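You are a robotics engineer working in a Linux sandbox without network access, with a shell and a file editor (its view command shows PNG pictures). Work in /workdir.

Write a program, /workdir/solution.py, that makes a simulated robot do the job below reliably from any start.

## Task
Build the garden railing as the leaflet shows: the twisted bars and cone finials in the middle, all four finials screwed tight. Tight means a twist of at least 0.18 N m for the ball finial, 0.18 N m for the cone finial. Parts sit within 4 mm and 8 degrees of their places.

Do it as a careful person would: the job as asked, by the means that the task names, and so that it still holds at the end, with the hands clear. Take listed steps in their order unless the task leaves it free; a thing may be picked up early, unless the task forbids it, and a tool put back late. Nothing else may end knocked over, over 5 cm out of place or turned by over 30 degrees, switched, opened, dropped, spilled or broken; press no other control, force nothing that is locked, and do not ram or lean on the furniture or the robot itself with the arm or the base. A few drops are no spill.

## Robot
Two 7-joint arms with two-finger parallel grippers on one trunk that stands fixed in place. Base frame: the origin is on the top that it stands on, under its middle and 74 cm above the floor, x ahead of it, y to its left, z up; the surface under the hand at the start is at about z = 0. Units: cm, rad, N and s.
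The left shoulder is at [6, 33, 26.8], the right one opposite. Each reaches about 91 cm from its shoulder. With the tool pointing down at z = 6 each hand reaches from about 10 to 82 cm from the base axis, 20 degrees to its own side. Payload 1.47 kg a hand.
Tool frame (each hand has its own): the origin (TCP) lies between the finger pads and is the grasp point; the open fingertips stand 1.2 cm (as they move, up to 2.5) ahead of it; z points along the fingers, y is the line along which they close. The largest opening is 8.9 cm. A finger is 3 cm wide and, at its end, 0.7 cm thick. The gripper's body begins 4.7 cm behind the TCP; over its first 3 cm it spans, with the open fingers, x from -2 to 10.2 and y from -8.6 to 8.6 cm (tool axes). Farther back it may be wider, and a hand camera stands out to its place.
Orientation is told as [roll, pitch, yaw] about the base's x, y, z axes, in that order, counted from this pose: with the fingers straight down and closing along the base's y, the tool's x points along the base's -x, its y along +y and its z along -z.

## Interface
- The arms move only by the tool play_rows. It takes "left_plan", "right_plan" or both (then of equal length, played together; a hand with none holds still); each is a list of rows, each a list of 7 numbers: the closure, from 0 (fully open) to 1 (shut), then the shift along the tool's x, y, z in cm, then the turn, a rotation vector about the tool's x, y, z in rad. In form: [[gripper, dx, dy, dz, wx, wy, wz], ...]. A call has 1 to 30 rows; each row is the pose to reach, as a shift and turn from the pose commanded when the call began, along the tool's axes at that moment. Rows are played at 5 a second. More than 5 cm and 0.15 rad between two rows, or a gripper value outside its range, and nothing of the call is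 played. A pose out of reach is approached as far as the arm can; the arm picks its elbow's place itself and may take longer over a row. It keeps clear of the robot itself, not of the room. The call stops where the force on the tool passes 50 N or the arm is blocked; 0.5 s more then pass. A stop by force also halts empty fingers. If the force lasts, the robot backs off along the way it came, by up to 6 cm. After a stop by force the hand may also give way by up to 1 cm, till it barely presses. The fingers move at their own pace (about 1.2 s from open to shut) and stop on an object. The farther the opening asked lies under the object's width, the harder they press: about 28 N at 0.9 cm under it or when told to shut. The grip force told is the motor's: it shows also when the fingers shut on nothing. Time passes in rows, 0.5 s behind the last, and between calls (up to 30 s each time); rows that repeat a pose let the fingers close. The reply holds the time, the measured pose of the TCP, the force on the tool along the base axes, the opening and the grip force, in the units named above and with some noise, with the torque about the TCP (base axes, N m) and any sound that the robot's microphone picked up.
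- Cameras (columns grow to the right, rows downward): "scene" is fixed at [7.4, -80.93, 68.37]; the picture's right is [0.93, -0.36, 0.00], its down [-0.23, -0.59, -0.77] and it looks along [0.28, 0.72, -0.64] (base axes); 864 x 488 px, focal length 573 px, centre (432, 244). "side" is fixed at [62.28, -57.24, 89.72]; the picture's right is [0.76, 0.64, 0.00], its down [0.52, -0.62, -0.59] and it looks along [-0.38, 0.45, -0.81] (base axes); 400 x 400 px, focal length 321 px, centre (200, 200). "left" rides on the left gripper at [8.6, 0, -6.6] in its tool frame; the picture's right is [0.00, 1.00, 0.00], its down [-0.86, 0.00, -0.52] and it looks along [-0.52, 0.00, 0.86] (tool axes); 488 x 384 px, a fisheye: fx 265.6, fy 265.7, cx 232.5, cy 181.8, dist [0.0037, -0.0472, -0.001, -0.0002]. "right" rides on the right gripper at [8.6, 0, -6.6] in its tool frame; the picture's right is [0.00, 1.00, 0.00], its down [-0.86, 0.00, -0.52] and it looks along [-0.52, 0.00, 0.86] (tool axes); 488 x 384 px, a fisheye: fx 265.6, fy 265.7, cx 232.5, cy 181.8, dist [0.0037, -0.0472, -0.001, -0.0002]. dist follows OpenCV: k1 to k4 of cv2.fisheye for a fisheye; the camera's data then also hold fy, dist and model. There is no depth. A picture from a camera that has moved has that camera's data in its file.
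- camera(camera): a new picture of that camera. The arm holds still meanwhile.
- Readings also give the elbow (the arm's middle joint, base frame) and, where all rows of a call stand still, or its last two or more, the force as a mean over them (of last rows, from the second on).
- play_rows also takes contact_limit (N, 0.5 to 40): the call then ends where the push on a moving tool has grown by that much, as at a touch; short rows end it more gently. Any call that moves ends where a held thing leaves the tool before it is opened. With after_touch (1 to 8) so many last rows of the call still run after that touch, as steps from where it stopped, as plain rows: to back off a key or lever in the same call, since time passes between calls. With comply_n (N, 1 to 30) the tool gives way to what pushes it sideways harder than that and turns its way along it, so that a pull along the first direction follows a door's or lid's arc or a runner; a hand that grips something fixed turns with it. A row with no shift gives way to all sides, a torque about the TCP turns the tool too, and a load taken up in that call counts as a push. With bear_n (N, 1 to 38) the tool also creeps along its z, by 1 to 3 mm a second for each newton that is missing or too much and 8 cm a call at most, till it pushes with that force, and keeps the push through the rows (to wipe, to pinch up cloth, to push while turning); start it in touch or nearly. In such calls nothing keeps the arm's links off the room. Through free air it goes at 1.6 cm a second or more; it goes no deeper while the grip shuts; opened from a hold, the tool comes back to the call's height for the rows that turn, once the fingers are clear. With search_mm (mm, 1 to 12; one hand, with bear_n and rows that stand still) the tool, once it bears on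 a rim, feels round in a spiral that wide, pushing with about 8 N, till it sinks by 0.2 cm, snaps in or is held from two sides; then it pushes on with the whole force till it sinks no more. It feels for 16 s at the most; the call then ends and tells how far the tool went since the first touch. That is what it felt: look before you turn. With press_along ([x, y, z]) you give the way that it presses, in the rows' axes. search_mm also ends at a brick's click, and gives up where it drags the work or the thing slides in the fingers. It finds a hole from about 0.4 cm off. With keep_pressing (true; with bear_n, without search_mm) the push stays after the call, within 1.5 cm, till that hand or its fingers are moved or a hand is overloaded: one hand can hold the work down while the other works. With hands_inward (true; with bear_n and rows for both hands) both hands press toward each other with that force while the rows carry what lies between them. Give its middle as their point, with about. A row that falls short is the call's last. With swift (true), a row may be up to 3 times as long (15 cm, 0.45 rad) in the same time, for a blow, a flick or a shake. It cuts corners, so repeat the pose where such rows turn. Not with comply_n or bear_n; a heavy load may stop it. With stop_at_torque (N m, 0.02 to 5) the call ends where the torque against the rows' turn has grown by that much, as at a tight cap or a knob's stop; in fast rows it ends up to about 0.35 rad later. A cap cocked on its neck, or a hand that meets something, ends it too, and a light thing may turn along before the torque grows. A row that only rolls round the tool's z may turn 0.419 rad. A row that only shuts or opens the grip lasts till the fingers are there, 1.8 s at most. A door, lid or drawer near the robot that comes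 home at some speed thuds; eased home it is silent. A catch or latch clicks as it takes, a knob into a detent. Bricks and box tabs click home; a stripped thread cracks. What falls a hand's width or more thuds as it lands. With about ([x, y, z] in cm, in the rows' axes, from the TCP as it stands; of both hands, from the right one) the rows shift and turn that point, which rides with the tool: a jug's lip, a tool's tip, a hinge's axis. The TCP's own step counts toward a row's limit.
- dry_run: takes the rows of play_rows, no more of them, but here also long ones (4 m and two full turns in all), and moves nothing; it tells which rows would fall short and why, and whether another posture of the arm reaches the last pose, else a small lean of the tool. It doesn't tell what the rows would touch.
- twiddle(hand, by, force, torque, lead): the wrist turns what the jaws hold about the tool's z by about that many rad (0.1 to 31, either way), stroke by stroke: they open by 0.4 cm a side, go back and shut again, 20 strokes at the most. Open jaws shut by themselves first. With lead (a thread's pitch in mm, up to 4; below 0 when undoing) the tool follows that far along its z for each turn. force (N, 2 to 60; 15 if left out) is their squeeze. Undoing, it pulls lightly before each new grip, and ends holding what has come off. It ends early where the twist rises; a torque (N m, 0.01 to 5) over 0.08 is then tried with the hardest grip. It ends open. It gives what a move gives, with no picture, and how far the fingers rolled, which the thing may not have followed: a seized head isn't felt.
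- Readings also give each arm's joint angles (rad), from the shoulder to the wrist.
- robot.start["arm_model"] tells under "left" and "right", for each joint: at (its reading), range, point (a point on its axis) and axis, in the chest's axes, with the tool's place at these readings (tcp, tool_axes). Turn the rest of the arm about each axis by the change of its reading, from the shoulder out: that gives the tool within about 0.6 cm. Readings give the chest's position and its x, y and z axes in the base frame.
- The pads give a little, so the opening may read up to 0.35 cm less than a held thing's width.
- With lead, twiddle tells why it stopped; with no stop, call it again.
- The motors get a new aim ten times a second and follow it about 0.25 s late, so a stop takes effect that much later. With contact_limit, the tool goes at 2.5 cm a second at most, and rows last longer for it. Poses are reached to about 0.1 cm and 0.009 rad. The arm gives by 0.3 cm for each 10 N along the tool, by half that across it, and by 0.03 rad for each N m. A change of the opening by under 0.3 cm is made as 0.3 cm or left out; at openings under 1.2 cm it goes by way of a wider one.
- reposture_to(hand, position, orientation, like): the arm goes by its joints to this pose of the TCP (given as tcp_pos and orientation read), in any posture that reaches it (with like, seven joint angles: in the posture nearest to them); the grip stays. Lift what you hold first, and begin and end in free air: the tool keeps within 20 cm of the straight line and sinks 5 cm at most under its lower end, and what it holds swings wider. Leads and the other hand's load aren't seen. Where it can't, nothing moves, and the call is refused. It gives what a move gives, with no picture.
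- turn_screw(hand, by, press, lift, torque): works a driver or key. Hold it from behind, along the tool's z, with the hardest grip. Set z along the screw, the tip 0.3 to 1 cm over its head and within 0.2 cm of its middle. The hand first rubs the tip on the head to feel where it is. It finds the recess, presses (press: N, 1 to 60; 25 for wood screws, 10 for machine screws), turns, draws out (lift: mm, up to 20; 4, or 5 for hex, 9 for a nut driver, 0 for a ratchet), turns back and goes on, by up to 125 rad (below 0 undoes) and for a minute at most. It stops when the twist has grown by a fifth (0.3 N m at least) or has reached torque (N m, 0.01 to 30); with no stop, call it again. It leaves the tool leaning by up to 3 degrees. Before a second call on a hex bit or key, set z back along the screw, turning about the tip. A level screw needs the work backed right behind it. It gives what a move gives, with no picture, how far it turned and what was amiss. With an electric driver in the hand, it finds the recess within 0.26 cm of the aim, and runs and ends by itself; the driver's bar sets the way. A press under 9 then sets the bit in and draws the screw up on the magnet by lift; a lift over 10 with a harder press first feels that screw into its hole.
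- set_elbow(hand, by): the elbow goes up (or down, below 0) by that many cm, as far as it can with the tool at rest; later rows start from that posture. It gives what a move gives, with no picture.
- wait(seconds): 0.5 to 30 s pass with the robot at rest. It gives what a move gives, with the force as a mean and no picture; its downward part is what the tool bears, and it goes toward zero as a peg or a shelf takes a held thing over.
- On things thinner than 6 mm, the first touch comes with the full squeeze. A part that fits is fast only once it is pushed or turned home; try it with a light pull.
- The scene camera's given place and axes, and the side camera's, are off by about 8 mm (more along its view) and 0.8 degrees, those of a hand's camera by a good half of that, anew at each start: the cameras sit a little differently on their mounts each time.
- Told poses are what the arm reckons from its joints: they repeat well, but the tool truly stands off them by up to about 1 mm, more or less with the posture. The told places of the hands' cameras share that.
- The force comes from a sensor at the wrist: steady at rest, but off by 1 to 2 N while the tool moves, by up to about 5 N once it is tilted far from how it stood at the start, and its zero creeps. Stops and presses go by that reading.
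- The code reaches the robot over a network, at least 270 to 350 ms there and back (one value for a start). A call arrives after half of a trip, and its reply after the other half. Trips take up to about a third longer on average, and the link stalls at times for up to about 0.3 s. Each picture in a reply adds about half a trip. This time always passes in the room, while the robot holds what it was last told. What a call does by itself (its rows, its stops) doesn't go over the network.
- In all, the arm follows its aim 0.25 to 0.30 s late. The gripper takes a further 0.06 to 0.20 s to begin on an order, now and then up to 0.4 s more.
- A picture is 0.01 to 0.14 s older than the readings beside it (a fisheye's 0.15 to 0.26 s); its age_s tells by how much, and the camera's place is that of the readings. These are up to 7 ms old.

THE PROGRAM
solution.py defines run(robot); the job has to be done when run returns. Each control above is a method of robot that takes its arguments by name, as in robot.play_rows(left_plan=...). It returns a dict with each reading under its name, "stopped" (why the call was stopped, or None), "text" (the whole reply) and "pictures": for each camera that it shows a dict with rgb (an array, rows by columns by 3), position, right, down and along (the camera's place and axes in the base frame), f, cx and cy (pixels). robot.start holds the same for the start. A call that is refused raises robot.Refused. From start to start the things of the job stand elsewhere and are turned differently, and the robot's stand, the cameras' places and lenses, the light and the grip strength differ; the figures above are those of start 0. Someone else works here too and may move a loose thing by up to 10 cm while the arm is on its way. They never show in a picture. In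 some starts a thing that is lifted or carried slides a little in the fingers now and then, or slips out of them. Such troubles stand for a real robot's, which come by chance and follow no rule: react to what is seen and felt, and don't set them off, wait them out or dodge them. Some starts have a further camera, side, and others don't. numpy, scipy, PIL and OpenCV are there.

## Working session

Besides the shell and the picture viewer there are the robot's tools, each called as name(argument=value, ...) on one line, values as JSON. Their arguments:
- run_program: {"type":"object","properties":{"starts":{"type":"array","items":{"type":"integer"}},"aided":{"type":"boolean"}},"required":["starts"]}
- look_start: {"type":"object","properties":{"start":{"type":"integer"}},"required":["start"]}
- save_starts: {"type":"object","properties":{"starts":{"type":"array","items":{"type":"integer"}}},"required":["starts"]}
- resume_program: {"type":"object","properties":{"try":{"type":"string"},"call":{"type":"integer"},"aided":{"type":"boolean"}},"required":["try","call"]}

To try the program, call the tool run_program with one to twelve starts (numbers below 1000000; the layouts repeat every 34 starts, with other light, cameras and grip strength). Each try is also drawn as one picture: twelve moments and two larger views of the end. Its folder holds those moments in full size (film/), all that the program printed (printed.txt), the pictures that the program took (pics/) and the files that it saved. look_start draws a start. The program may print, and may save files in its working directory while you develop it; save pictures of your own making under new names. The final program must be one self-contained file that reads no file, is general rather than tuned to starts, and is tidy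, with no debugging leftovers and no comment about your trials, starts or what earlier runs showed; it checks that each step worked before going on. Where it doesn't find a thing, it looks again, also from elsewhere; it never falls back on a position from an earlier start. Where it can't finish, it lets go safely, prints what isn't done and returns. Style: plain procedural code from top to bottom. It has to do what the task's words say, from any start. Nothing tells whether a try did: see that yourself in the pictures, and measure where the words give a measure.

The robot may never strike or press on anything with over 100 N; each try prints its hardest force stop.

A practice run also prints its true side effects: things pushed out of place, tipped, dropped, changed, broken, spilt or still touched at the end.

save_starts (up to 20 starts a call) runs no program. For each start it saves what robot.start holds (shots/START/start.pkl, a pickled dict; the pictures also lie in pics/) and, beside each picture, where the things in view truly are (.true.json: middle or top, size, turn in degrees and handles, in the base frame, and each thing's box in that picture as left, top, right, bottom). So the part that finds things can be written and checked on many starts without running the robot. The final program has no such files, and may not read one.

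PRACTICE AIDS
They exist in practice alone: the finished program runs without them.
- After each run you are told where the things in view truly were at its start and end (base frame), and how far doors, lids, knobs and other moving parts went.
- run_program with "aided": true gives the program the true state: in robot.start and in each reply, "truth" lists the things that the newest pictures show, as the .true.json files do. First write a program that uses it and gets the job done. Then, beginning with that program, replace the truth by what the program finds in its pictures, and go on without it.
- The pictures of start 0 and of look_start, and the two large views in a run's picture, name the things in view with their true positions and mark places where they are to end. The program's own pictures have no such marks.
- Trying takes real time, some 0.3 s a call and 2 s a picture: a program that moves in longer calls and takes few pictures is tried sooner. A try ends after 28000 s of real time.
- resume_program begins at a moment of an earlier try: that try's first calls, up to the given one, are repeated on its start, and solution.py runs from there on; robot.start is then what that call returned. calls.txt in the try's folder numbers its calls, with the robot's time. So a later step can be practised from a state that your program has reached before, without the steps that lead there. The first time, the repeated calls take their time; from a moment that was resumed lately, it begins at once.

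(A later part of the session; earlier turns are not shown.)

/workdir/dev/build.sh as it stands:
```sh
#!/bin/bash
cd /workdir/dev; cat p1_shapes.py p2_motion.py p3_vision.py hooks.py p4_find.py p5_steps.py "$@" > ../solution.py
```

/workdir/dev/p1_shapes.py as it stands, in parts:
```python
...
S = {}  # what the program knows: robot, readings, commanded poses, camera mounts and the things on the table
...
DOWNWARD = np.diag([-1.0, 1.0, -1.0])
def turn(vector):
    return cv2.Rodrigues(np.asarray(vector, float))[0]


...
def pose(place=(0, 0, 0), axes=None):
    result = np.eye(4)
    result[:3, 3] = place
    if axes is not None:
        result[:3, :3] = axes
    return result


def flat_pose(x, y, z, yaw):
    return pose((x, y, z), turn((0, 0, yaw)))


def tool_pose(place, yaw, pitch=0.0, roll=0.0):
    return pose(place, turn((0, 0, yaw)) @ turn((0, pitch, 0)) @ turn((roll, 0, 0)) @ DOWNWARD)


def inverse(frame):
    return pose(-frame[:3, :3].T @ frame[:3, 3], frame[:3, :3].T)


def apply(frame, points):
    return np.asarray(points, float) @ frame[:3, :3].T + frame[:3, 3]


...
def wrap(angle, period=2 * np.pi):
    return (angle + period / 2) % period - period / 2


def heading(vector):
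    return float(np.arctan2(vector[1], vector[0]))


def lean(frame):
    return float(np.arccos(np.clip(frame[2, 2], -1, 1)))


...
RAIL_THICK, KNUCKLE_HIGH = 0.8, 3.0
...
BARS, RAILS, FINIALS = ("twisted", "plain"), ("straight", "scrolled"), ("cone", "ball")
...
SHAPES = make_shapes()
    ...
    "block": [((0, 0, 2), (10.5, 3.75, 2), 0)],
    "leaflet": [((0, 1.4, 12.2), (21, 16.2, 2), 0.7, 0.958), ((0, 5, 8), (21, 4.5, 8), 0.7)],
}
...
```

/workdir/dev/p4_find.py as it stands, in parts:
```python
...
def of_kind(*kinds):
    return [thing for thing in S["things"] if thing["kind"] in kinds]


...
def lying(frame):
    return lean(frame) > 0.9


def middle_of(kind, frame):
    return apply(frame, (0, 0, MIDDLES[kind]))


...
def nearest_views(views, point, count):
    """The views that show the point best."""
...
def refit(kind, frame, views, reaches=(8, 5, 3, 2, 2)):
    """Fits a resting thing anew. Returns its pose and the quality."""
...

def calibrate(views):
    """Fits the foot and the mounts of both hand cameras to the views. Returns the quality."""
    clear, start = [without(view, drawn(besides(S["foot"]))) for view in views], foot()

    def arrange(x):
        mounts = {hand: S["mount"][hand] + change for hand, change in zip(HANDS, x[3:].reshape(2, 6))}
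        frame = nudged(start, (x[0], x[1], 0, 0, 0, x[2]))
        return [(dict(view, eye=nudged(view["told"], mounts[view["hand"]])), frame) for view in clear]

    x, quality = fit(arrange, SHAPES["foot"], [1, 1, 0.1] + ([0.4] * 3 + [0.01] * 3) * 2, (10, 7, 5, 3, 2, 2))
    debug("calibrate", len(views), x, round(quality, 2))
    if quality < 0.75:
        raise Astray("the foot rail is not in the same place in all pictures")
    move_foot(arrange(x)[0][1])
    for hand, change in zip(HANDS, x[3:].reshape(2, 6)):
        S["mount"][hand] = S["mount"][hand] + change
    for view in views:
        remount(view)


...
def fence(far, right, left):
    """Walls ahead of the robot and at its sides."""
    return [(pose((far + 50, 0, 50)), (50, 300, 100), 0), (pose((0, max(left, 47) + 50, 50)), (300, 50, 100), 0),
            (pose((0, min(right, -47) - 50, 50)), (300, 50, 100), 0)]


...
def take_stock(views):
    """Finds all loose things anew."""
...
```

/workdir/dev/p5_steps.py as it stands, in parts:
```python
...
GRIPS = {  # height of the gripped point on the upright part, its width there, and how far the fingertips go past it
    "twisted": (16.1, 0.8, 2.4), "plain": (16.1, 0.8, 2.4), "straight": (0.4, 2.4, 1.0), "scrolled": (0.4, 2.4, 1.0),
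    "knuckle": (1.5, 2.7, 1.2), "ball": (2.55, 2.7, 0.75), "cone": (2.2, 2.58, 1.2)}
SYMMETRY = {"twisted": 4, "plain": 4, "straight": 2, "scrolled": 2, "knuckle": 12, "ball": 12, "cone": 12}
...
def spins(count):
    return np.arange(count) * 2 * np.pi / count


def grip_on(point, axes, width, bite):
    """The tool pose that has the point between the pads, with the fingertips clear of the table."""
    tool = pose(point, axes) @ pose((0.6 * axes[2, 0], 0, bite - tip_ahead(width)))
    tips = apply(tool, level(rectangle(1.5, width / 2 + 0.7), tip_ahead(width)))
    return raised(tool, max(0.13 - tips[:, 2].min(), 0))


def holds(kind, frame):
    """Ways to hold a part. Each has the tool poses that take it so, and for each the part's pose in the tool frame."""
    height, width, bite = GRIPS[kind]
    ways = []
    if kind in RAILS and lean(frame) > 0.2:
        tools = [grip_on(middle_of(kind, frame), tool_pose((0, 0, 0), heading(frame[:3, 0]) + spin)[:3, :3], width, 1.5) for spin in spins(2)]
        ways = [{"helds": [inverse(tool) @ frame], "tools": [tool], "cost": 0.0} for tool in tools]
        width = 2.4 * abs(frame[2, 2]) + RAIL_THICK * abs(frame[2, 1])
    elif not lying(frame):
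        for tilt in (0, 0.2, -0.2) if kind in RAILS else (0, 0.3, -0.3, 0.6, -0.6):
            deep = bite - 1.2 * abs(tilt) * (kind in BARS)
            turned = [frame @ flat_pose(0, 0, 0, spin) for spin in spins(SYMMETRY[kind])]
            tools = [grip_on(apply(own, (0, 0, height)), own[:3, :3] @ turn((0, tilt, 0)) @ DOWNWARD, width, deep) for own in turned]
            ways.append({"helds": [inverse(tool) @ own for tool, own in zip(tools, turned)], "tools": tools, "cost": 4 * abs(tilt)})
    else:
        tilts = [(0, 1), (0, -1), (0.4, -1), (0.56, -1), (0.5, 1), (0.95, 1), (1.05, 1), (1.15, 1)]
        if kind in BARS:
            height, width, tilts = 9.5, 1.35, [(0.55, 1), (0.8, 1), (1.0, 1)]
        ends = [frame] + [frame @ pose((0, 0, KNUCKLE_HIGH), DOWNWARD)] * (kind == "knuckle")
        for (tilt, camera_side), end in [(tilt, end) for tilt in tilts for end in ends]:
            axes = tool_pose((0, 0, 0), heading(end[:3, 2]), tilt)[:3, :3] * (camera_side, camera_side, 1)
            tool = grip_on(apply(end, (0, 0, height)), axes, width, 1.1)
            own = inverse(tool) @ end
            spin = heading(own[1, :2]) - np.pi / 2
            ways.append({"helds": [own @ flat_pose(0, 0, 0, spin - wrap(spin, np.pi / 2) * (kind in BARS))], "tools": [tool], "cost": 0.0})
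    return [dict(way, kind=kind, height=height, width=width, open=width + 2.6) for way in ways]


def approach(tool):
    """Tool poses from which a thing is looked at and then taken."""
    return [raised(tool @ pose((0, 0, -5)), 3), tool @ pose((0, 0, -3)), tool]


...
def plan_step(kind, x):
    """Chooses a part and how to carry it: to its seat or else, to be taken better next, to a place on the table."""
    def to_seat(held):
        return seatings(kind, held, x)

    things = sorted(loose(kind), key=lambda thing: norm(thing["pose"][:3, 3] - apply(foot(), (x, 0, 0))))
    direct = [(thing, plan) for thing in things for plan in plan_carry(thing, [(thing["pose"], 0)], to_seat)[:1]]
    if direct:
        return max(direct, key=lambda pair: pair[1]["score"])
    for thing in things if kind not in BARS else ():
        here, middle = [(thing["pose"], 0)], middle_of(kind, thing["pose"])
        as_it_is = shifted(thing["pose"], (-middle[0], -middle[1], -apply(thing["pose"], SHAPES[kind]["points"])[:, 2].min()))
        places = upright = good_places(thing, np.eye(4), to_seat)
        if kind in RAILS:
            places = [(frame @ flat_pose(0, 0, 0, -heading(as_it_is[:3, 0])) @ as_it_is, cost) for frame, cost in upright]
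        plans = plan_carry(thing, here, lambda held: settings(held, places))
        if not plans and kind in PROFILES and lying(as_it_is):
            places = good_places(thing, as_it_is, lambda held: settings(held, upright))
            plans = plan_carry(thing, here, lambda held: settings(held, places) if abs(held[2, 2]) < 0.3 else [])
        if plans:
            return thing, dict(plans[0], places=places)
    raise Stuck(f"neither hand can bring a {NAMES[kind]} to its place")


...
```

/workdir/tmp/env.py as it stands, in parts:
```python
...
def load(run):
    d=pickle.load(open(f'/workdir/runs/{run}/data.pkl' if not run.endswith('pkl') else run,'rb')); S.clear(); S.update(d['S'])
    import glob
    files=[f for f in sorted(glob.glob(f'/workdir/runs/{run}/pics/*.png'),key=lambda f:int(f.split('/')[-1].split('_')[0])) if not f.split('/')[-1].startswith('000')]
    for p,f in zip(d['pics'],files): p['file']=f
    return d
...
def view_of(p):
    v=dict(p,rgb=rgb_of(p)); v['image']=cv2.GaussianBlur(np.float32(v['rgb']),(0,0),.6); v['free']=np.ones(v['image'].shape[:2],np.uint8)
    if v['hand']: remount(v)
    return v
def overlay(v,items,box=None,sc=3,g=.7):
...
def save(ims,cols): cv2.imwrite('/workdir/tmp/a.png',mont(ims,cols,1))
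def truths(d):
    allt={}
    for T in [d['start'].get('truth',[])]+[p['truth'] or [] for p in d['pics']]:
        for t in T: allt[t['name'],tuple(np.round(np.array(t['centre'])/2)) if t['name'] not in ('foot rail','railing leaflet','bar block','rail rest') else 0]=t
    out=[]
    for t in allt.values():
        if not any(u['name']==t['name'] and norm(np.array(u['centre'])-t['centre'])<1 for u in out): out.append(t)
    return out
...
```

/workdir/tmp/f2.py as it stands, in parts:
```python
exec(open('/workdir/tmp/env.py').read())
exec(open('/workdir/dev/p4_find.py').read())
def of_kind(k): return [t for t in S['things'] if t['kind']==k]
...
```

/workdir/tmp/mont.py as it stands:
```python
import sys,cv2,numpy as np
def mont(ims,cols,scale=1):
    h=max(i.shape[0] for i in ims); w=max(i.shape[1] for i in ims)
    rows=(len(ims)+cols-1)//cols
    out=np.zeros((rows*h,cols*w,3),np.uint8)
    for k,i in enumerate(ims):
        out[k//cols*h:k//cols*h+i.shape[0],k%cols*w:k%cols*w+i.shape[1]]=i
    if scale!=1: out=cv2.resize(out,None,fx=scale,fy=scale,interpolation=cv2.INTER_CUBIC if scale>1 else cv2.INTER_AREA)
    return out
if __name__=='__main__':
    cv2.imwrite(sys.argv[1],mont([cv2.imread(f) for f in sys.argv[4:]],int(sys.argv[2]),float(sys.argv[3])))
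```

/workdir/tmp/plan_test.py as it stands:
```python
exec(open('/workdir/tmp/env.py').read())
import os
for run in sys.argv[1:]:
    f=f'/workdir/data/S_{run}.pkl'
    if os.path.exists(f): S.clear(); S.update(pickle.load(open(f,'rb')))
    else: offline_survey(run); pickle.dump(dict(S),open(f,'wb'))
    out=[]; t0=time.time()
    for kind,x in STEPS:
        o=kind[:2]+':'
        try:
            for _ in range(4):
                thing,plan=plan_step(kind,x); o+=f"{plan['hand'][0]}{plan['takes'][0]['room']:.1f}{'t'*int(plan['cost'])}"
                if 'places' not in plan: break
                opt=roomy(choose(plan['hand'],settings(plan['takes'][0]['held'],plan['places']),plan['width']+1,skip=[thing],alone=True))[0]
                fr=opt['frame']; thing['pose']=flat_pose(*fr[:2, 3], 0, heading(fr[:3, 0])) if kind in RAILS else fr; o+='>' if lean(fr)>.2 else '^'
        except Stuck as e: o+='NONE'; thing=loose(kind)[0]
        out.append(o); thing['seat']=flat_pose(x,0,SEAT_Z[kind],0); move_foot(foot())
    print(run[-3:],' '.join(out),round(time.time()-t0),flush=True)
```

```bash
cd /workdir; python3 - <<'EOF'
p='dev/p5_steps.py'; s=open(p).read()
old=s[s.index('def holds(kind, frame):'):s.index('def approach(tool):')]
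new='''def holds(kind, frame):
    """Ways to hold a part. Each has the tool poses that take it so, and for each the part's pose in the tool frame."""
    height, width, bite = GRIPS[kind]
    ways = []
    if kind in RAILS and lean(frame) > 0.2:
        tools = [grip_on(middle_of(kind, frame), tool_pose((0, 0, 0), heading(frame[:3, 0]) + spin)[:3, :3], width, 1.5) for spin in spins(2)]
        ways = [{"helds": [inverse(tool) @ frame], "tools": [tool], "cost": 0.0} for tool in tools]
        width = 2.4 * abs(frame[2, 2]) + RAIL_THICK * abs(frame[2, 1])
    elif not lying(frame):
        for tilt in (0, 0.2, -0.2) if kind in RAILS else (0, 0.3, -0.3, 0.6, -0.6):
            deep = bite - 1.2 * abs(tilt) * (kind in BARS)
            turned = [frame @ flat_pose(0, 0, 0, spin) for spin in spins(SYMMETRY[kind])]
            tools = [grip_on(apply(own, (0, 0, height)), own[:3, :3] @ turn((0, tilt, 0)) @ DOWNWARD, width, deep) for own in turned]
            ways.append({"helds": [inverse(tool) @ own for tool, own in zip(tools, turned)], "tools": tools, "cost": 4 * abs(tilt)})
    else:
        slants = [(tilt, side, 0) for tilt, side in ((0, 1), (0, -1), (0.4, -1), (0.56, -1), (0.5, 1), (0.95, 1), (1.05, 1), (1.15, 1))]
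        slants += [(tilt, side, roll) for tilt in (0, -0.4, 0.4) for side in (1, -1) for roll in (0.4, -0.4)] + [(-0.5, 1, 0), (-0.5, -1, 0)]
        if kind in BARS:
            height, width, slants = 9.5, 1.35, [(0.55, 1, 0), (0.8, 1, 0), (1.0, 1, 0)]
        ends = [frame] + [frame @ pose((0, 0, KNUCKLE_HIGH), DOWNWARD)] * (kind == "knuckle")
        for (tilt, camera_side, roll), end in [(slant, end) for slant in slants for end in ends]:
            level_axes = tool_pose((0, 0, 0), heading(end[:3, 2]), tilt)[:3, :3] * (camera_side, camera_side, 1)
            tool = grip_on(apply(end, (0, 0, height)), turn(roll * end[:3, 2]) @ level_axes, width, 1.1)
            own = inverse(tool) @ end
            spin = heading(own[1, :2]) - np.pi / 2
            ways.append({"helds": [own @ flat_pose(0, 0, 0, spin - wrap(spin, np.pi / 2) * (kind in BARS))], "tools": [tool],
                         "cost": 2.0 * (roll != 0 or tilt < 0)})
    return [dict(way, kind=kind, height=height, width=width, open=width + play_room, cost=way["cost"] + extra)
            for play_room, extra in ((2.6, 0), (1.3, 3)) for way in ways]


'''
s=s.replace(old,new)
s=s.replace("if abs(held[2, 2]) < 0.3 else [])","if abs(held[2, 2]) < 0.7 else [])")
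open(p,'w').write(s)
EOF
(time python3 tmp/plan_test.py 012_start{136,137,138,139,140,141} > tmp/o1.txt 2>&1 &) ; time python3 tmp/plan_test.py 012_start{142,144,145,153,157,158} > tmp/o2.txt 2>&1; sleep 45; cat tmp/o1.txt tmp/o2.txt
```

```text
136 tw:l3.4 tw:l3.0 pl:l3.3 pl:l10.5 st:l2.3 kn:l2.1 kn:l1.9 kn:l1.3 kn:r2.1 sc:r1.8 co:l1.6^r2.7 co:l0.9^l2.7 ba:l1.3^l3.6 ba:l2.0^l3.6 23
137 tw:l3.0 tw:l3.0 pl:l6.2 pl:l10.5 st:r2.2 kn:l2.1 kn:r2.1 kn:r2.1 kn:r2.1 sc:r1.9 co:l0.1^l2.7 co:l1.9>l1.8^l2.7 ba:l3.6 ba:l1.5tt^r3.6 25
138 tw:l3.0 tw:l3.0 pl:l6.2 pl:l10.5 st:r2.2 kn:l2.1 kn:r2.1 kn:r1.5 kn:r2.1 sc:r1.8 co:l1.4>r0.8^l2.7 co:l2.5t^l2.7 ba:l0.7 ba:l1.5tt^r2.1 24
139 tw:l3.3 tw:l3.0 pl:r6.3 pl:l10.5 st:r0.8 kn:r2.1 kn:l2.1 kn:r2.1 kn:r2.0t sc:r2.1 co:l1.8 co:l1.8^l2.7 ba:l1.8^r2.9 ba:l1.9^l2.8 22
140 tw:l3.3 tw:l3.0 pl:l6.3 pl:l10.5 st:r1.7 kn:l2.1 kn:r2.1 kn:r2.0 kn:l0.9t sc:r2.1 co:l1.9>l1.9>l1.1^l2.7 co:l0.7^l2.7 ba:r2.9 ba:l1.9^r3.0 30
141 tw:l3.3 tw:l3.0 pl:l3.4 pl:l10.5 st:l2.2 kn:l2.1 kn:l2.1 kn:r2.1 kn:r2.0t sc:NONE co:l0.5^l2.7 co:l0.3ttt^l2.7 ba:l1.8 ba:l0.8tt^r2.0 24
142 tw:l3.3 tw:l3.0 pl:l6.3 pl:l10.5 st:r2.0 kn:l2.1 kn:r2.0 kn:r1.4 kn:r0.9 sc:r1.7>r1.9 co:l1.0^l2.7 co:l1.8^r2.7 ba:l3.5 ba:l1.9^r3.6 21
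144 tw:l3.0 tw:l3.0 pl:r3.4 pl:l10.5 st:r0.9 kn:l1.7 kn:r2.1 kn:l0.5 kn:r1.6 sc:l1.9 co:l1.6 co:l1.5^l2.7 ba:l3.6 ba:l3.1t^l3.6 16
145 tw:l3.0 tw:l3.4 pl:l3.3 pl:l6.0 st:r1.2 kn:l2.1 kn:l2.0 kn:r2.1 kn:r2.1 sc:l2.1 co:l2.6 co:l1.1>l1.5^l2.7 ba:r2.0>l1.0^l3.6 ba:l0.3tt^l3.6 36
153 tw:r2.9 tw:r2.6t pl:r3.4 pl:r8.3t st:l2.0 kn:l2.1 kn:r2.1 kn:l1.6t kn:l1.2t sc:l0.8 co:l1.0 co:l1.9>l1.8^l2.7 ba:l2.0^l3.6 ba:r3.3t^l3.6 33
157 tw:l3.0 tw:l3.0 pl:l3.4 pl:l10.5 st:r1.6 kn:l1.4 kn:r2.1 kn:r2.1 kn:r2.0t sc:r2.1 co:l1.9 co:l1.9>l1.3^l2.7 ba:l3.6 ba:l1.8^l3.2 23
158 tw:l3.0 tw:l3.0 pl:r3.4 pl:l9.0 st:r2.1 kn:r2.1 kn:r2.1 kn:r1.5t kn:r1.0t sc:r1.8 co:l1.3^l2.7 co:l0.4^l2.7 ba:r1.1 ba:l1.3^r3.2 22
real	2m29.015s
user	2m28.262s
sys	0m0.070s

real	2m31.794s
user	2m30.347s
sys	0m0.074s
```

```bash
cd /workdir; cat > tmp/t1.py <<'EOF'
exec(open('/workdir/tmp/env.py').read())
np.set_printoptions(precision=2,suppress=True,linewidth=200)
d=load('012_start141'); S.update(pickle.load(open(f'/workdir/data/S_012_start141.pkl','rb')))
L=of_kind('leaflet')[0]['pose']; R=of_kind('scrolled')[0]['pose']
print(L[:3,3],heading(L[:3,0]), (inverse(L)@R)[:3,3])
print([ (t['name'],t['centre'],t['yaw']) for t in truths(d) if 'leaf' in t['name'] or 'scrol' in t['name']])
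views=[view_of(p) for p in d['pics'][:8]]
save([overlay(v,[(SHAPES['leaflet'],L),(SHAPES['scrolled'],R)],sc=2) for v in nearest_views(views,R[:3,3],2)],2)
T=pickle.load(open('/workdir/data/truth.pkl','rb'))
for k,Ls in T.items():
    lf=[t for t in Ls if 'leaf' in t['name']][0]; F=flat_pose(*lf['centre'][:2],0,np.radians(lf['yaw']))
    for t in Ls:
        if t is not lf and 'bar' not in t['name'] and 'rest' not in t['name']:
            q=apply(inverse(F),t['centre'])
            if abs(q[0])<26 and abs(q[1])<17: print(k,t['name'],q,lf['yaw'],t['yaw'])
EOF
python3 tmp/t1.py
```

```text
[65.  -8.5  0. ] -1.5707963267948968 [  4.08 -12.49  -0.11]
[('scrolled rail', [52.5, -12.5, 1.6], 91.0), ('railing leaflet', [65.3, -8.2, 13.3], -89.0)]Traceback (most recent call last):
  File "/workdir/tmp/t1.py", line 11, in <module>
    lf=[t for t in Ls if 'leaf' in t['name']][0]; F=flat_pose(*lf['centre'][:2],0,np.radians(lf['yaw']))
       ~~~~~~~~~~~~~~~~~~~~~~~~~~~~~~~~~~~~~~^^^
IndexError: list index out of range
```

View /workdir/tmp/a.png

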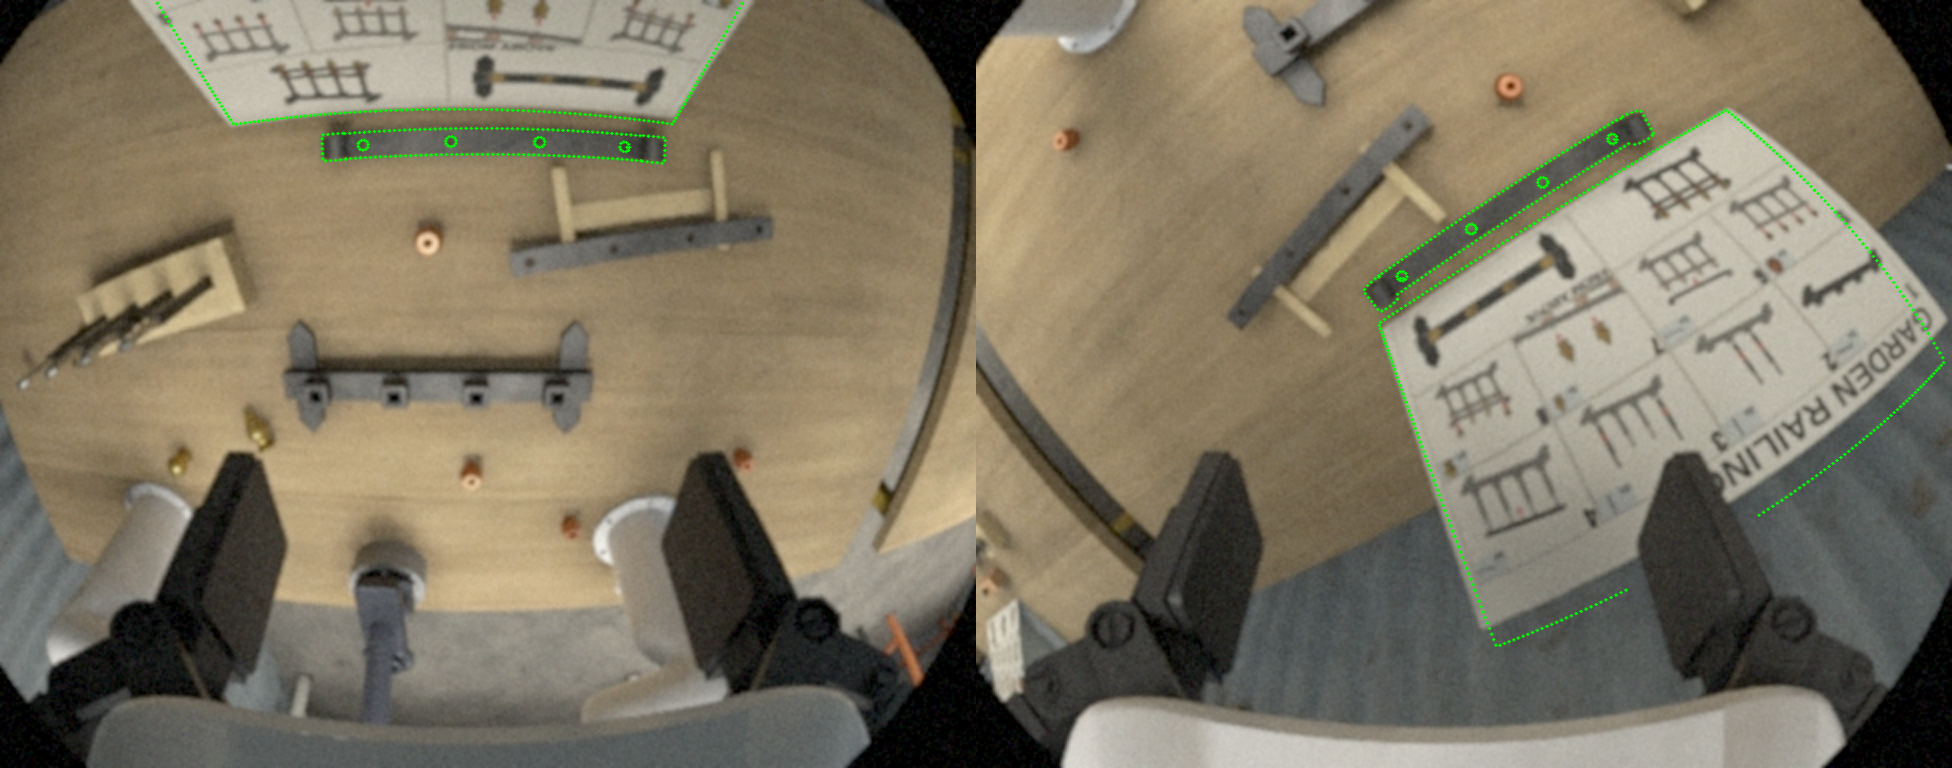

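```bash
cd /workdir; python3 - <<'EOF'
p='dev/p1_shapes.py'; s=open(p).read()
s=s.replace('"leaflet": [((0, 1.4, 12.2), (21, 16.2, 2), 0.7, 0.958)','"leaflet": [((0, 1.4, 12.2), (21.4, 16.2, 2), 0.15, 0.958)')
open(p,'w').write(s)
p='dev/p4_find.py'; s=open(p).read()
s=s.replace('''    calibrate(views)
    take_stock(views)
    S["room"] = fence(*S["edges"])
''','''    calibrate(views)
    for leaflet in of_kind("leaflet"):
        leaflet["pose"] = refit("leaflet", leaflet["pose"], views)[0]
    take_stock(views)
    S["room"] = fence(*S["edges"])
''')
open(p,'w').write(s)
EOF
cat > tmp/t1.py <<'EOF'
exec(open('/workdir/tmp/env.py').read())
np.set_printoptions(precision=2,suppress=True,linewidth=200)
for r in (136,137,141,142,153,158):
    d=load(f'012_start{r}'); S.update(pickle.load(open(f'/workdir/data/S_012_start{r}.pkl','rb')))
    L=of_kind('leaflet')[0]['pose']
    views=[view_of(p) for p in d['pics'][:8]]
    F,q=refit('leaflet',L,views)
    print(r,L[:2,3],round(np.degrees(heading(L[:3,0])),1),F[:2,3],round(np.degrees(heading(F[:3,0])),1),round(q,2),[ (t['centre'],t['yaw']) for t in truths(d) if 'leaf' in t['name']])
    if r==141:
        of_kind('leaflet')[0]['pose']=F
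        print(plan_step('scrolled',0)[1]['takes'][0]['room'])
EOF
python3 tmp/t1.py; bash dev/build.sh; python3 -c "import solution"
```

```text
136 [65.5  3. ] -90.0 [65.78  2.62] -90.1 0.76 [([65.9, 3.0, 13.3], -90.0)]
137 [62.5 -8. ] -90.0 [63.26 -7.94] -88.2 0.68 [([63.4, -7.9, 13.3], -88.0)]
141 [65.  -8.5] -90.0 [65.28 -8.09] -88.9 0.67 [([65.3, -8.2, 13.3], -89.0)]
0.08073026123165072
142 [ 64. -11.] -93.0 [ 64.98 -11.32] -92.6 0.69 [([65.0, -11.3, 13.3], -93.0)]
153 [ 41.5 -36. ] 180.0 [ 41.6  -36.68] -179.8 0.62 [([41.5, -36.6, 13.3], -180.0)]
158 [ 66.  -21.5] -90.0 [ 66.53 -21.27] -90.5 0.61 [([66.6, -20.9, 13.3], -90.0)]
```

run_program(starts=[136,137,138,139,140,141,142,144,145,153,157,158], aided=true)

```text
start 136: the program ran to its end; ended at 309 s after 149 calls; force stops 0; side effects: none; picture: runs/013_start136/film.png
truly, at the start (base frame, cm): foot rail middle [28.2, 1.2, 2.3], turned -176.0 degrees; plain bar middle [41.8, 36.2, 10.3], turned -91.0 degrees; copper knuckle middle [11.6, -16.2, 1.5], turned 59.0 degrees; twisted bar middle [41.9, 41.2, 10.3], turned -91.0 degrees; copper knuckle middle [22.9, -14.6, 1.5], turned 48.0 degrees; twisted bar middle [41.7, 31.2, 10.3], turned -91.0 degrees; copper knuckle middle [25.4, -43.0, 1.5], turned -121.0 degrees; plain bar middle [41.6, 26.2, 10.3], turned -91.0 degrees; copper knuckle middle [17.1, -10.9, 1.5], turned 127.0 degrees; straight rail middle [38.4, -28.4, 1.6], turned -91.0 degrees; scrolled rail middle [50.2, -27.6, 1.6], turned 77.0 degrees; ball finial middle [41.1, 14.2, 1.2], turned 62.0 degrees; cone finial middle [32.8, 38.0, 1.2], turned -18.0 degrees; cone finial middle [16.7, 23.8, 1.2], turned 96.0 degrees; ball finial middle [26.9, 43.5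, 1.2], turned -36.0 degrees; rail rest middle [41.6, -28.5, 0.6], turned -91.0 degrees
truly, at the end (base frame, cm): foot rail middle [28.2, 1.2, 2.3], turned -176.0 degrees; plain bar middle [41.8, 36.2, 10.3], turned -91.0 degrees; copper knuckle middle [11.6, -16.2, 1.5], turned 59.0 degrees; twisted bar middle [41.9, 41.2, 10.3], turned -91.0 degrees; copper knuckle middle [22.9, -14.6, 1.5], turned 48.0 degrees; twisted bar middle [41.7, 31.2, 10.3], turned -91.0 degrees; copper knuckle middle [25.4, -43.0, 1.5], turned -121.0 degrees; plain bar middle [41.6, 26.2, 10.3], turned -91.0 degrees; copper knuckle middle [17.1, -10.9, 1.5], turned 127.0 degrees; straight rail middle [38.4, -28.4, 1.6], turned -91.0 degrees; scrolled rail middle [50.2, -27.6, 1.6], turned 77.0 degrees; ball finial middle [41.1, 14.2, 1.2], turned 62.0 degrees; cone finial middle [32.8, 38.0, 1.2], turned -18.0 degrees; cone finial middle [16.7, 23.8, 1.2], turned 96.0 degrees; ball finial middle [26.9, 43.5, 1.2], turned -36.0 degrees
the foot rail is not in the same place in all pictures; looking again
the foot rail is not in the same place in all pictures; looking again
the foot rail is not in the same place in all pictures; looking again
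Stopped: the foot rail is not found. Not done: twisted bar, twisted bar, plain bar, plain bar, straight rail, knuckle, knuckle, knuckle, knuckle, scrolled rail, cone finial, cone finial, ball finial, ball finial.
real time 400 cpu 36

start 137: the program ran to its end; ended at 1651 s after 574 calls; force stops 0; side effects: none; picture: runs/013_start137/film.png
truly, at the start (base frame, cm): foot rail middle [27.6, -2.4, 2.3], turned 165.0 degrees; plain bar middle [44.4, 28.6, 10.3], turned -125.0 degrees; copper knuckle middle [30.1, -47.5, 1.5], turned 139.0 degrees; twisted bar middle [47.3, 32.7, 10.3], turned -125.0 degrees; copper knuckle middle [23.8, -21.0, 1.5], turned -26.0 degrees; twisted bar middle [41.6, 24.4, 10.3], turned -125.0 degrees; copper knuckle middle [22.1, -35.3, 1.5], turned -33.0 degrees; plain bar middle [38.7, 20.3, 10.3], turned -125.0 degrees; copper knuckle middle [8.8, -17.1, 1.5], turned 156.0 degrees; straight rail middle [39.1, -35.0, 1.6], turned -97.0 degrees; scrolled rail middle [48.0, -45.6, 1.6], turned 96.0 degrees; ball finial middle [16.1, 14.7, 1.2], turned 28.0 degrees; cone finial middle [18.9, 33.3, 1.2], turned 23.0 degrees; cone finial middle [27.2, 13.6, 1.2], turned -164.0 degrees; ball finial middle [24.7, 27.9, 2.0], turned -68.0 degrees; bar block middle [43.0, 26.5, 2.0], turned -125.0 degrees
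truly, at the end (base frame, cm): foot rail middle [27.6, -2.4, 2.3], turned 165.0 degrees; plain bar middle [44.4, 28.6, 10.3], turned -125.0 degrees; copper knuckle middle [30.1, -47.5, 1.5], turned 139.0 degrees; twisted bar middle [31.5, -3.4, 10.7], turned -106.0 degrees; copper knuckle middle [23.8, -21.0, 1.5], turned -26.0 degrees; twisted bar middle [37.2, -1.0, 2.8], turned -16.0 degrees; copper knuckle middle [22.1, -35.3, 1.5], turned -33.0 degrees; plain bar middle [38.7, 20.3, 10.3], turned -125.0 degrees; copper knuckle middle [8.8, -17.1, 1.5], turned 156.0 degrees; straight rail middle [39.1, -35.0, 1.6], turned -97.0 degrees; scrolled rail middle [48.0, -45.6, 1.6], turned 96.0 degrees; ball finial middle [16.1, 14.7, 1.2], turned 28.0 degrees; cone finial middle [18.9, 33.3, 1.2], turned 23.0 degrees; cone finial middle [27.2, 13.6, 1.2], turned -164.0 degrees; ball finial middle [24.7, 27.9, 2.0], turned -68.0 degrees
the twisted bar is not in its seat; looking again
the twisted bar is not where it was; looking again
the twisted bar is not where it was; looking again
the twisted bar is not where it was; looking again
the part has left the fingers; looking again
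Stopped: no loose twisted bar is found. Not done: twisted bar, twisted bar, plain bar, plain bar, straight rail, knuckle, knuckle, knuckle, knuckle, scrolled rail, cone finial, cone finial, ball finial, ball finial.
real time 2365 cpu 367

start 138: the simulator could not run this start; take another

start 139: the program ran to its end; ended at 3143 s after 1084 calls; force stops 0; side effects: none; picture: runs/013_start139/film.png
truly, at the start (base frame, cm): foot rail middle [22.9, -8.4, 2.3], turned -176.0 degrees; plain bar middle [44.4, 22.8, 10.3], turned -96.0 degrees; copper knuckle middle [29.5, -27.9, 1.5], turned 22.0 degrees; twisted bar middle [45.0, 27.7, 10.3], turned -96.0 degrees; copper knuckle middle [15.7, -36.9, 1.5], turned 173.0 degrees; twisted bar middle [43.9, 17.8, 10.3], turned -96.0 degrees; copper knuckle middle [32.5, -40.5, 1.5], turned 175.0 degrees; plain bar middle [43.4, 12.8, 10.3], turned -96.0 degrees; copper knuckle middle [21.2, -34.3, 1.5], turned -8.0 degrees; straight rail middle [38.5, -41.8, 1.6], turned -91.0 degrees; scrolled rail middle [44.9, -42.0, 2.8], turned -91.0 degrees; ball finial middle [21.8, 13.1, 1.2], turned 54.0 degrees; cone finial middle [33.3, 35.4, 1.2], turned 114.0 degrees; cone finial middle [12.0, 7.1, 2.8], turned -95.0 degrees; ball finial middle [20.8, 23.0, 1.2], turned 146.0 degrees; bar block middle [44.2, 20.3, 2.0], turned -96.0 degrees
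truly, at the end (base frame, cm): foot rail middle [22.9, -8.4, 2.3], turned -176.0 degrees; plain bar middle [44.4, 22.8, 10.3], turned -96.0 degrees; copper knuckle middle [29.5, -27.9, 1.5], turned 22.0 degrees; twisted bar middle [18.9, -8.7, 10.7], turned 94.0 degrees; copper knuckle middle [15.7, -36.9, 1.5], turned 173.0 degrees; twisted bar middle [43.9, 17.8, 10.3], turned -96.0 degrees; copper knuckle middle [32.5, -40.5, 1.5], turned 175.0 degrees; plain bar middle [43.4, 12.8, 10.3], turned -96.0 degrees; copper knuckle middle [21.2, -34.3, 1.5], turned -8.0 degrees; straight rail middle [38.5, -41.8, 1.6], turned -91.0 degrees; scrolled rail middle [44.9, -42.0, 2.8], turned -91.0 degrees; ball finial middle [21.8, 13.1, 1.2], turned 54.0 degrees; cone finial middle [33.3, 35.4, 1.2], turned 114.0 degrees; cone finial middle [12.0, 7.1, 2.8], turned -95.0 degrees; ball finial middle [20.8, 23.0, 1.2], turned 146.0 degrees
the twisted bar is not where it was; looking again
the twisted bar is not where it was; looking again
the twisted bar is not where it was; looking again
the twisted bar is not where it was; looking again
the twisted bar is not where it was; looking again
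the twisted bar is not where it was; looking again
the twisted bar is not where it was; looking again
the twisted bar is not where it was; looking again
the twisted bar is not where it was; looking again
the twisted bar is not where it was; looking again
the twisted bar is not where it was; looking again
Stopped: the twisted bar cannot be fitted. Not done: twisted bar, twisted bar, plain bar, plain bar, straight rail, knuckle, knuckle, knuckle, knuckle, scrolled rail, cone finial, cone finial, ball finial, ball finial.
real time 3684 cpu 661

start 140: the program ran to its end; ended at 854 s after 347 calls; force stops 0; side effects: none; picture: runs/013_start140/film.png
truly, at the start (base frame, cm): foot rail middle [23.5, -12.0, 2.3], turned -90.0 degrees; plain bar middle [42.3, 9.9, 10.3], turned -86.0 degrees; twisted bar middle [42.0, 14.9, 10.3], turned -86.0 degrees; copper knuckle middle [39.1, -11.0, 1.5], turned 74.0 degrees; twisted bar middle [42.7, 4.9, 10.3], turned -86.0 degrees; copper knuckle middle [29.5, -45.3, 1.5], turned -29.0 degrees; plain bar middle [43.0, -0.1, 10.3], turned -86.0 degrees; copper knuckle middle [24.3, -56.0, 1.5], turned 136.0 degrees; straight rail middle [36.8, -36.5, 1.6], turned -80.0 degrees; scrolled rail middle [43.1, -35.4, 2.8], turned -80.0 degrees; ball finial middle [21.2, 12.9, 1.2], turned 137.0 degrees; cone finial middle [22.8, 33.1, 1.2], turned -140.0 degrees; cone finial middle [29.5, 11.5, 1.2], turned 67.0 degrees; ball finial middle [23.6, 22.1, 2.0], turned -77.0 degrees; bar block middle [42.5, 7.4, 2.0], turned -86.0 degrees; railing leaflet middle [60.4, -8.8, 13.3], turned -89.0 degrees
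truly, at the end (base frame, cm): foot rail middle [23.5, -12.0, 2.3], turned -90.0 degrees; plain bar middle [41.9, 13.8, 10.3], turned -87.0 degrees; twisted bar middle [23.5, -16.0, 10.7], turned 180.0 degrees; copper knuckle middle [39.1, -11.0, 1.5], turned 74.0 degrees; twisted bar middle [48.9, 4.4, 0.7], turned -173.0 degrees; copper knuckle middle [29.5, -45.3, 1.5], turned -29.0 degrees; plain bar middle [42.5, 3.2, 10.3], turned -87.0 degrees; copper knuckle middle [24.3, -56.0, 1.5], turned 136.0 degrees; straight rail middle [36.8, -36.5, 1.6], turned -80.0 degrees; scrolled rail middle [43.1, -35.4, 2.8], turned -80.0 degrees; ball finial middle [21.2, 12.9, 1.2], turned 137.0 degrees; cone finial middle [22.8, 33.1, 1.2], turned -140.0 degrees; cone finial middle [29.5, 11.5, 1.2], turned 67.0 degrees; ball finial middle [23.6, 22.1, 2.0], turned -77.0 degrees
the twisted bar is not in its seat; looking again
the twisted bar does not go in; looking again
Stopped: no loose twisted bar is found. Not done: twisted bar, twisted bar, plain bar, plain bar, straight rail, knuckle, knuckle, knuckle, knuckle, scrolled rail, cone finial, cone finial, ball finial, ball finial.
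real time 1735 cpu 173

start 141: the program ran to its end; ended at 1464 s after 557 calls; force stops 0; side effects: none; picture: runs/013_start141/film.png
truly, at the start (base frame, cm): foot rail middle [28.5, -7.0, 2.3], turned -90.0 degrees; plain bar middle [38.2, 24.8, 10.3], turned -77.0 degrees; copper knuckle middle [43.3, -6.5, 1.5], turned -146.0 degrees; twisted bar middle [37.0, 29.7, 10.3], turned -77.0 degrees; copper knuckle middle [17.0, -10.7, 1.5], turned 176.0 degrees; twisted bar middle [39.3, 20.0, 10.3], turned -77.0 degrees; copper knuckle middle [17.7, -44.5, 1.5], turned -172.0 degrees; plain bar middle [40.5, 15.1, 10.3], turned -77.0 degrees; copper knuckle middle [8.4, -23.1, 1.5], turned -121.0 degrees; straight rail middle [43.7, -27.6, 1.6], turned -79.0 degrees; scrolled rail middle [52.5, -12.5, 1.6], turned 91.0 degrees; ball finial middle [11.0, 17.4, 1.2], turned 167.0 degrees; cone finial middle [33.1, 37.4, 1.2], turned 76.0 degrees; cone finial middle [22.3, 13.9, 1.2], turned 118.0 degrees; ball finial middle [17.2, 25.6, 2.0], turned -127.0 degrees; bar block middle [38.8, 22.4, 2.0], turned -77.0 degrees
truly, at the end (base frame, cm): foot rail middle [28.5, -7.0, 2.3], turned -90.0 degrees; plain bar middle [24.4, -2.2, 1.0], turned -10.0 degrees; copper knuckle middle [43.3, -6.5, 1.5], turned -146.0 degrees; twisted bar middle [28.6, -11.0, 10.7], turned -180.0 degrees; copper knuckle middle [17.0, -10.7, 1.5], turned 176.0 degrees; twisted bar middle [38.9, 27.8, 4.7], turned -175.0 degrees; plain bar middle [40.5, 15.1, 10.3], turned -77.0 degrees; copper knuckle middle [8.4, -23.1, 1.5], turned -121.0 degrees; straight rail middle [43.7, -27.6, 1.6], turned -79.0 degrees; scrolled rail middle [52.5, -12.5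, 1.6], turned 91.0 degrees; ball finial middle [11.0, 17.4, 1.2], turned 167.0 degrees; cone finial middle [33.1, 37.4, 1.2], turned 76.0 degrees; cone finial middle [22.3, 13.9, 1.2], turned 118.0 degrees; ball finial middle [17.2, 25.6, 2.0], turned -127.0 degrees
the twisted bar is not where it was; looking again
the twisted bar is not where it was; looking again
the twisted bar does not go in; looking again
Stopped: no loose twisted bar is found. Not done: twisted bar, twisted bar, plain bar, plain bar, straight rail, knuckle, knuckle, knuckle, knuckle, scrolled rail, cone finial, cone finial, ball finial, ball finial.
real time 2248 cpu 266

start 142: the simulator could not run this start; take another

start 144: the simulator could not run this start; take another

start 145: the program ran to its end; ended at 1250 s after 513 calls; force stops 0; side effects: none; picture: runs/013_start145/film.png
truly, at the start (base frame, cm): foot rail middle [32.3, -0.2, 2.3], turned -177.0 degrees; plain bar middle [35.0, 26.5, 10.3], turned -90.0 degrees; copper knuckle middle [61.9, -28.5, 1.5], turned -135.0 degrees; twisted bar middle [35.0, 31.5, 10.3], turned -90.0 degrees; copper knuckle middle [25.7, -30.7, 1.5], turned -15.0 degrees; twisted bar middle [35.0, 21.5, 10.3], turned -90.0 degrees; copper knuckle middle [22.7, -15.7, 1.5], turned -147.0 degrees; plain bar middle [35.0, 16.5, 10.3], turned -90.0 degrees; straight rail middle [38.3, -39.9, 1.6], turned -74.0 degrees; scrolled rail middle [41.6, -29.6, 2.7], turned -72.0 degrees; ball finial middle [45.5, 16.9, 1.2], turned -145.0 degrees; cone finial middle [19.8, 31.1, 2.8], turned -77.0 degrees; cone finial middle [16.4, 11.5, 1.2], turned 61.0 degrees; ball finial middle [22.5, 17.6, 1.2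], turned 99.0 degrees; railing leaflet middle [63.0, 2.7, 13.3], turned -92.0 degrees; bar block middle [35.0, 24.0, 2.0], turned -90.0 degrees
truly, at the end (base frame, cm): foot rail middle [32.3, -0.2, 2.3], turned -177.0 degrees; plain bar middle [31.0, -0.4, 3.2], turned 93.0 degrees; copper knuckle middle [61.9, -28.5, 1.5], turned -135.0 degrees; twisted bar middle [35.8, 29.6, 4.7], turned -174.0 degrees; copper knuckle middle [25.7, -30.7, 1.5], turned -15.0 degrees; twisted bar middle [28.3, -0.4, 10.7], turned -87.0 degrees; copper knuckle middle [22.7, -15.7, 1.5], turned -147.0 degrees; plain bar middle [35.0, 16.5, 10.3], turned -90.0 degrees; copper knuckle middle [5.9, -18.6, 1.5], turned 67.0 degrees; straight rail middle [38.3, -39.9, 1.6], turned -74.0 degrees; scrolled rail middle [41.6, -29.6, 2.7], turned -72.0 degrees; ball finial middle [45.5, 16.9, 1.2], turned -145.0 degrees; cone finial middle [19.8, 31.1, 2.8], turned -77.0 degrees; cone finial middle [16.4, 11.5, 1.2], turned 61.0 degrees; ball finial middle [22.5, 17.6, 1.2], turned 99.0 degrees
the twisted bar is not in its seat; looking again
the twisted bar is not in its seat; looking again
the twisted bar does not go in; looking again
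Stopped: no loose twisted bar is found. Not done: twisted bar, twisted bar, plain bar, plain bar, straight rail, knuckle, knuckle, knuckle, knuckle, scrolled rail, cone finial, cone finial, ball finial, ball finial.
real time 2087 cpu 247

start 153: the simulator could not run this start; take another

start 157: the program ran to its end; ended at 844 s after 359 calls; force stops 0; side effects: none; picture: runs/013_start157/film.png
truly, at the start (base frame, cm): foot rail middle [30.9, -13.7, 2.3], turned -3.0 degrees; plain bar middle [42.7, 17.5, 10.3], turned -105.0 degrees; copper knuckle middle [12.4, -48.6, 1.5], turned 9.0 degrees; twisted bar middle [43.9, 22.3, 10.3], turned -105.0 degrees; copper knuckle middle [23.3, -36.8, 1.5], turned -48.0 degrees; twisted bar middle [41.4, 12.7, 10.3], turned -105.0 degrees; copper knuckle middle [27.9, -27.2, 1.5], turned -84.0 degrees; plain bar middle [40.1, 7.8, 10.3], turned -105.0 degrees; copper knuckle middle [12.7, -40.5, 1.5], turned -87.0 degrees; straight rail middle [33.5, -44.0, 1.6], turned -89.0 degrees; scrolled rail middle [39.9, -43.9, 2.8], turned -89.0 degrees; ball finial middle [21.4, 13.0, 1.2], turned 117.0 degrees; cone finial middle [18.6, 28.9, 2.8], turned -114.0 degrees; cone finial middle [14.4, -0.4, 1.2], turned -104.0 degrees; ball finial middle [24.7, 27.7, 2.0], turned -109.0 degrees; bar block middle [42.0, 15.1, 2.0], turned -105.0 degrees
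truly, at the end (base frame, cm): foot rail middle [30.9, -13.7, 2.3], turned -3.0 degrees; plain bar middle [41.0, 18.1, 4.6], turned 167.0 degrees; copper knuckle middle [12.4, -48.6, 1.5], turned 9.0 degrees; twisted bar middle [34.9, -13.9, 10.7], turned -93.0 degrees; copper knuckle middle [23.3, -36.8, 1.5], turned -48.0 degrees; twisted bar middle [42.2, 13.1, 10.3], turned -104.0 degrees; copper knuckle middle [27.9, -27.2, 1.5], turned -84.0 degrees; plain bar middle [40.0, 7.2, 10.3], turned -105.0 degrees; copper knuckle middle [12.7, -40.5, 1.5], turned -87.0 degrees; straight rail middle [33.5, -44.0, 1.6], turned -89.0 degrees; scrolled rail middle [39.9, -43.9, 2.8], turned -89.0 degrees; ball finial middle [21.4, 13.0, 1.2], turned 117.0 degrees; cone finial middle [18.6, 28.9, 2.8], turned -114.0 degrees; cone finial middle [14.4, -0.4, 1.2], turned -104.0 degrees; ball finial middle [24.7, 27.7, 2.0], turned -109.0 degrees
the twisted bar is not in its seat; looking again
the twisted bar does not go in; looking again
Stopped: no loose twisted bar is found. Not done: twisted bar, twisted bar, plain bar, plain bar, straight rail, knuckle, knuckle, knuckle, knuckle, scrolled rail, cone finial, cone finial, ball finial, ball finial.
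real time 1771 cpu 181

start 158: the program ran to its end; ended at 1504 s after 603 calls; force stops 0; side effects: none; picture: runs/013_start158/film.png
truly, at the start (base frame, cm): foot rail middle [25.6, -18.3, 2.3], turned -95.0 degrees; plain bar middle [38.5, 20.3, 10.3], turned -79.0 degrees; copper knuckle middle [24.7, -38.9, 1.5], turned 10.0 degrees; twisted bar middle [37.6, 25.3, 10.3], turned -79.0 degrees; copper knuckle middle [2.7, -22.2, 1.5], turned 35.0 degrees; twisted bar middle [39.5, 15.4, 10.3], turned -79.0 degrees; copper knuckle middle [33.0, -47.9, 1.5], turned -95.0 degrees; plain bar middle [40.4, 10.5, 10.3], turned -79.0 degrees; copper knuckle middle [20.9, -52.7, 1.5], turned 57.0 degrees; straight rail middle [38.9, -42.1, 1.6], turned -92.0 degrees; scrolled rail middle [50.4, -30.8, 1.6], turned -89.0 degrees; ball finial middle [14.1, 8.3, 2.0], turned -78.0 degrees; cone finial middle [16.1, 22.8, 1.2], turned -68.0 degrees; cone finial middle [25.3, 5.0, 1.2], turned 142.0 degrees; ball finial middle [14.9, 16.1, 1.2], turned -52.0 degrees; rail rest middle [42.1, -42.2, 0.6], turned -92.0 degrees
truly, at the end (base frame, cm): foot rail middle [25.6, -18.3, 2.3], turned -95.0 degrees; plain bar middle [42.2, 15.5, 4.6], turned -169.0 degrees; copper knuckle middle [24.7, -38.9, 1.5], turned 10.0 degrees; twisted bar middle [25.2, -22.3, 10.7], turned 175.0 degrees; copper knuckle middle [2.7, -22.2, 1.5], turned 35.0 degrees; twisted bar middle [38.7, 9.7, 4.7], turned 178.0 degrees; copper knuckle middle [33.0, -47.9, 1.5], turned -95.0 degrees; plain bar middle [40.5, 10.5, 10.3], turned -79.0 degrees; copper knuckle middle [20.9, -52.7, 1.5], turned 57.0 degrees; straight rail middle [38.9, -42.1, 1.6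], turned -92.0 degrees; scrolled rail middle [50.4, -30.8, 1.6], turned -89.0 degrees; ball finial middle [14.1, 8.3, 2.0], turned -78.0 degrees; cone finial middle [16.1, 22.8, 1.2], turned -68.0 degrees; cone finial middle [25.3, 5.0, 1.2], turned 142.0 degrees; ball finial middle [14.9, 16.1, 1.2], turned -52.0 degrees
the twisted bar is not in its seat; looking again
the twisted bar does not go in; looking again
the twisted bar does not go in; looking again
Stopped: no loose twisted bar is found. Not done: twisted bar, twisted bar, plain bar, plain bar, straight rail, knuckle, knuckle, knuckle, knuckle, scrolled rail, cone finial, cone finial, ball finial, ball finial.
real time 2343 cpu 256
```

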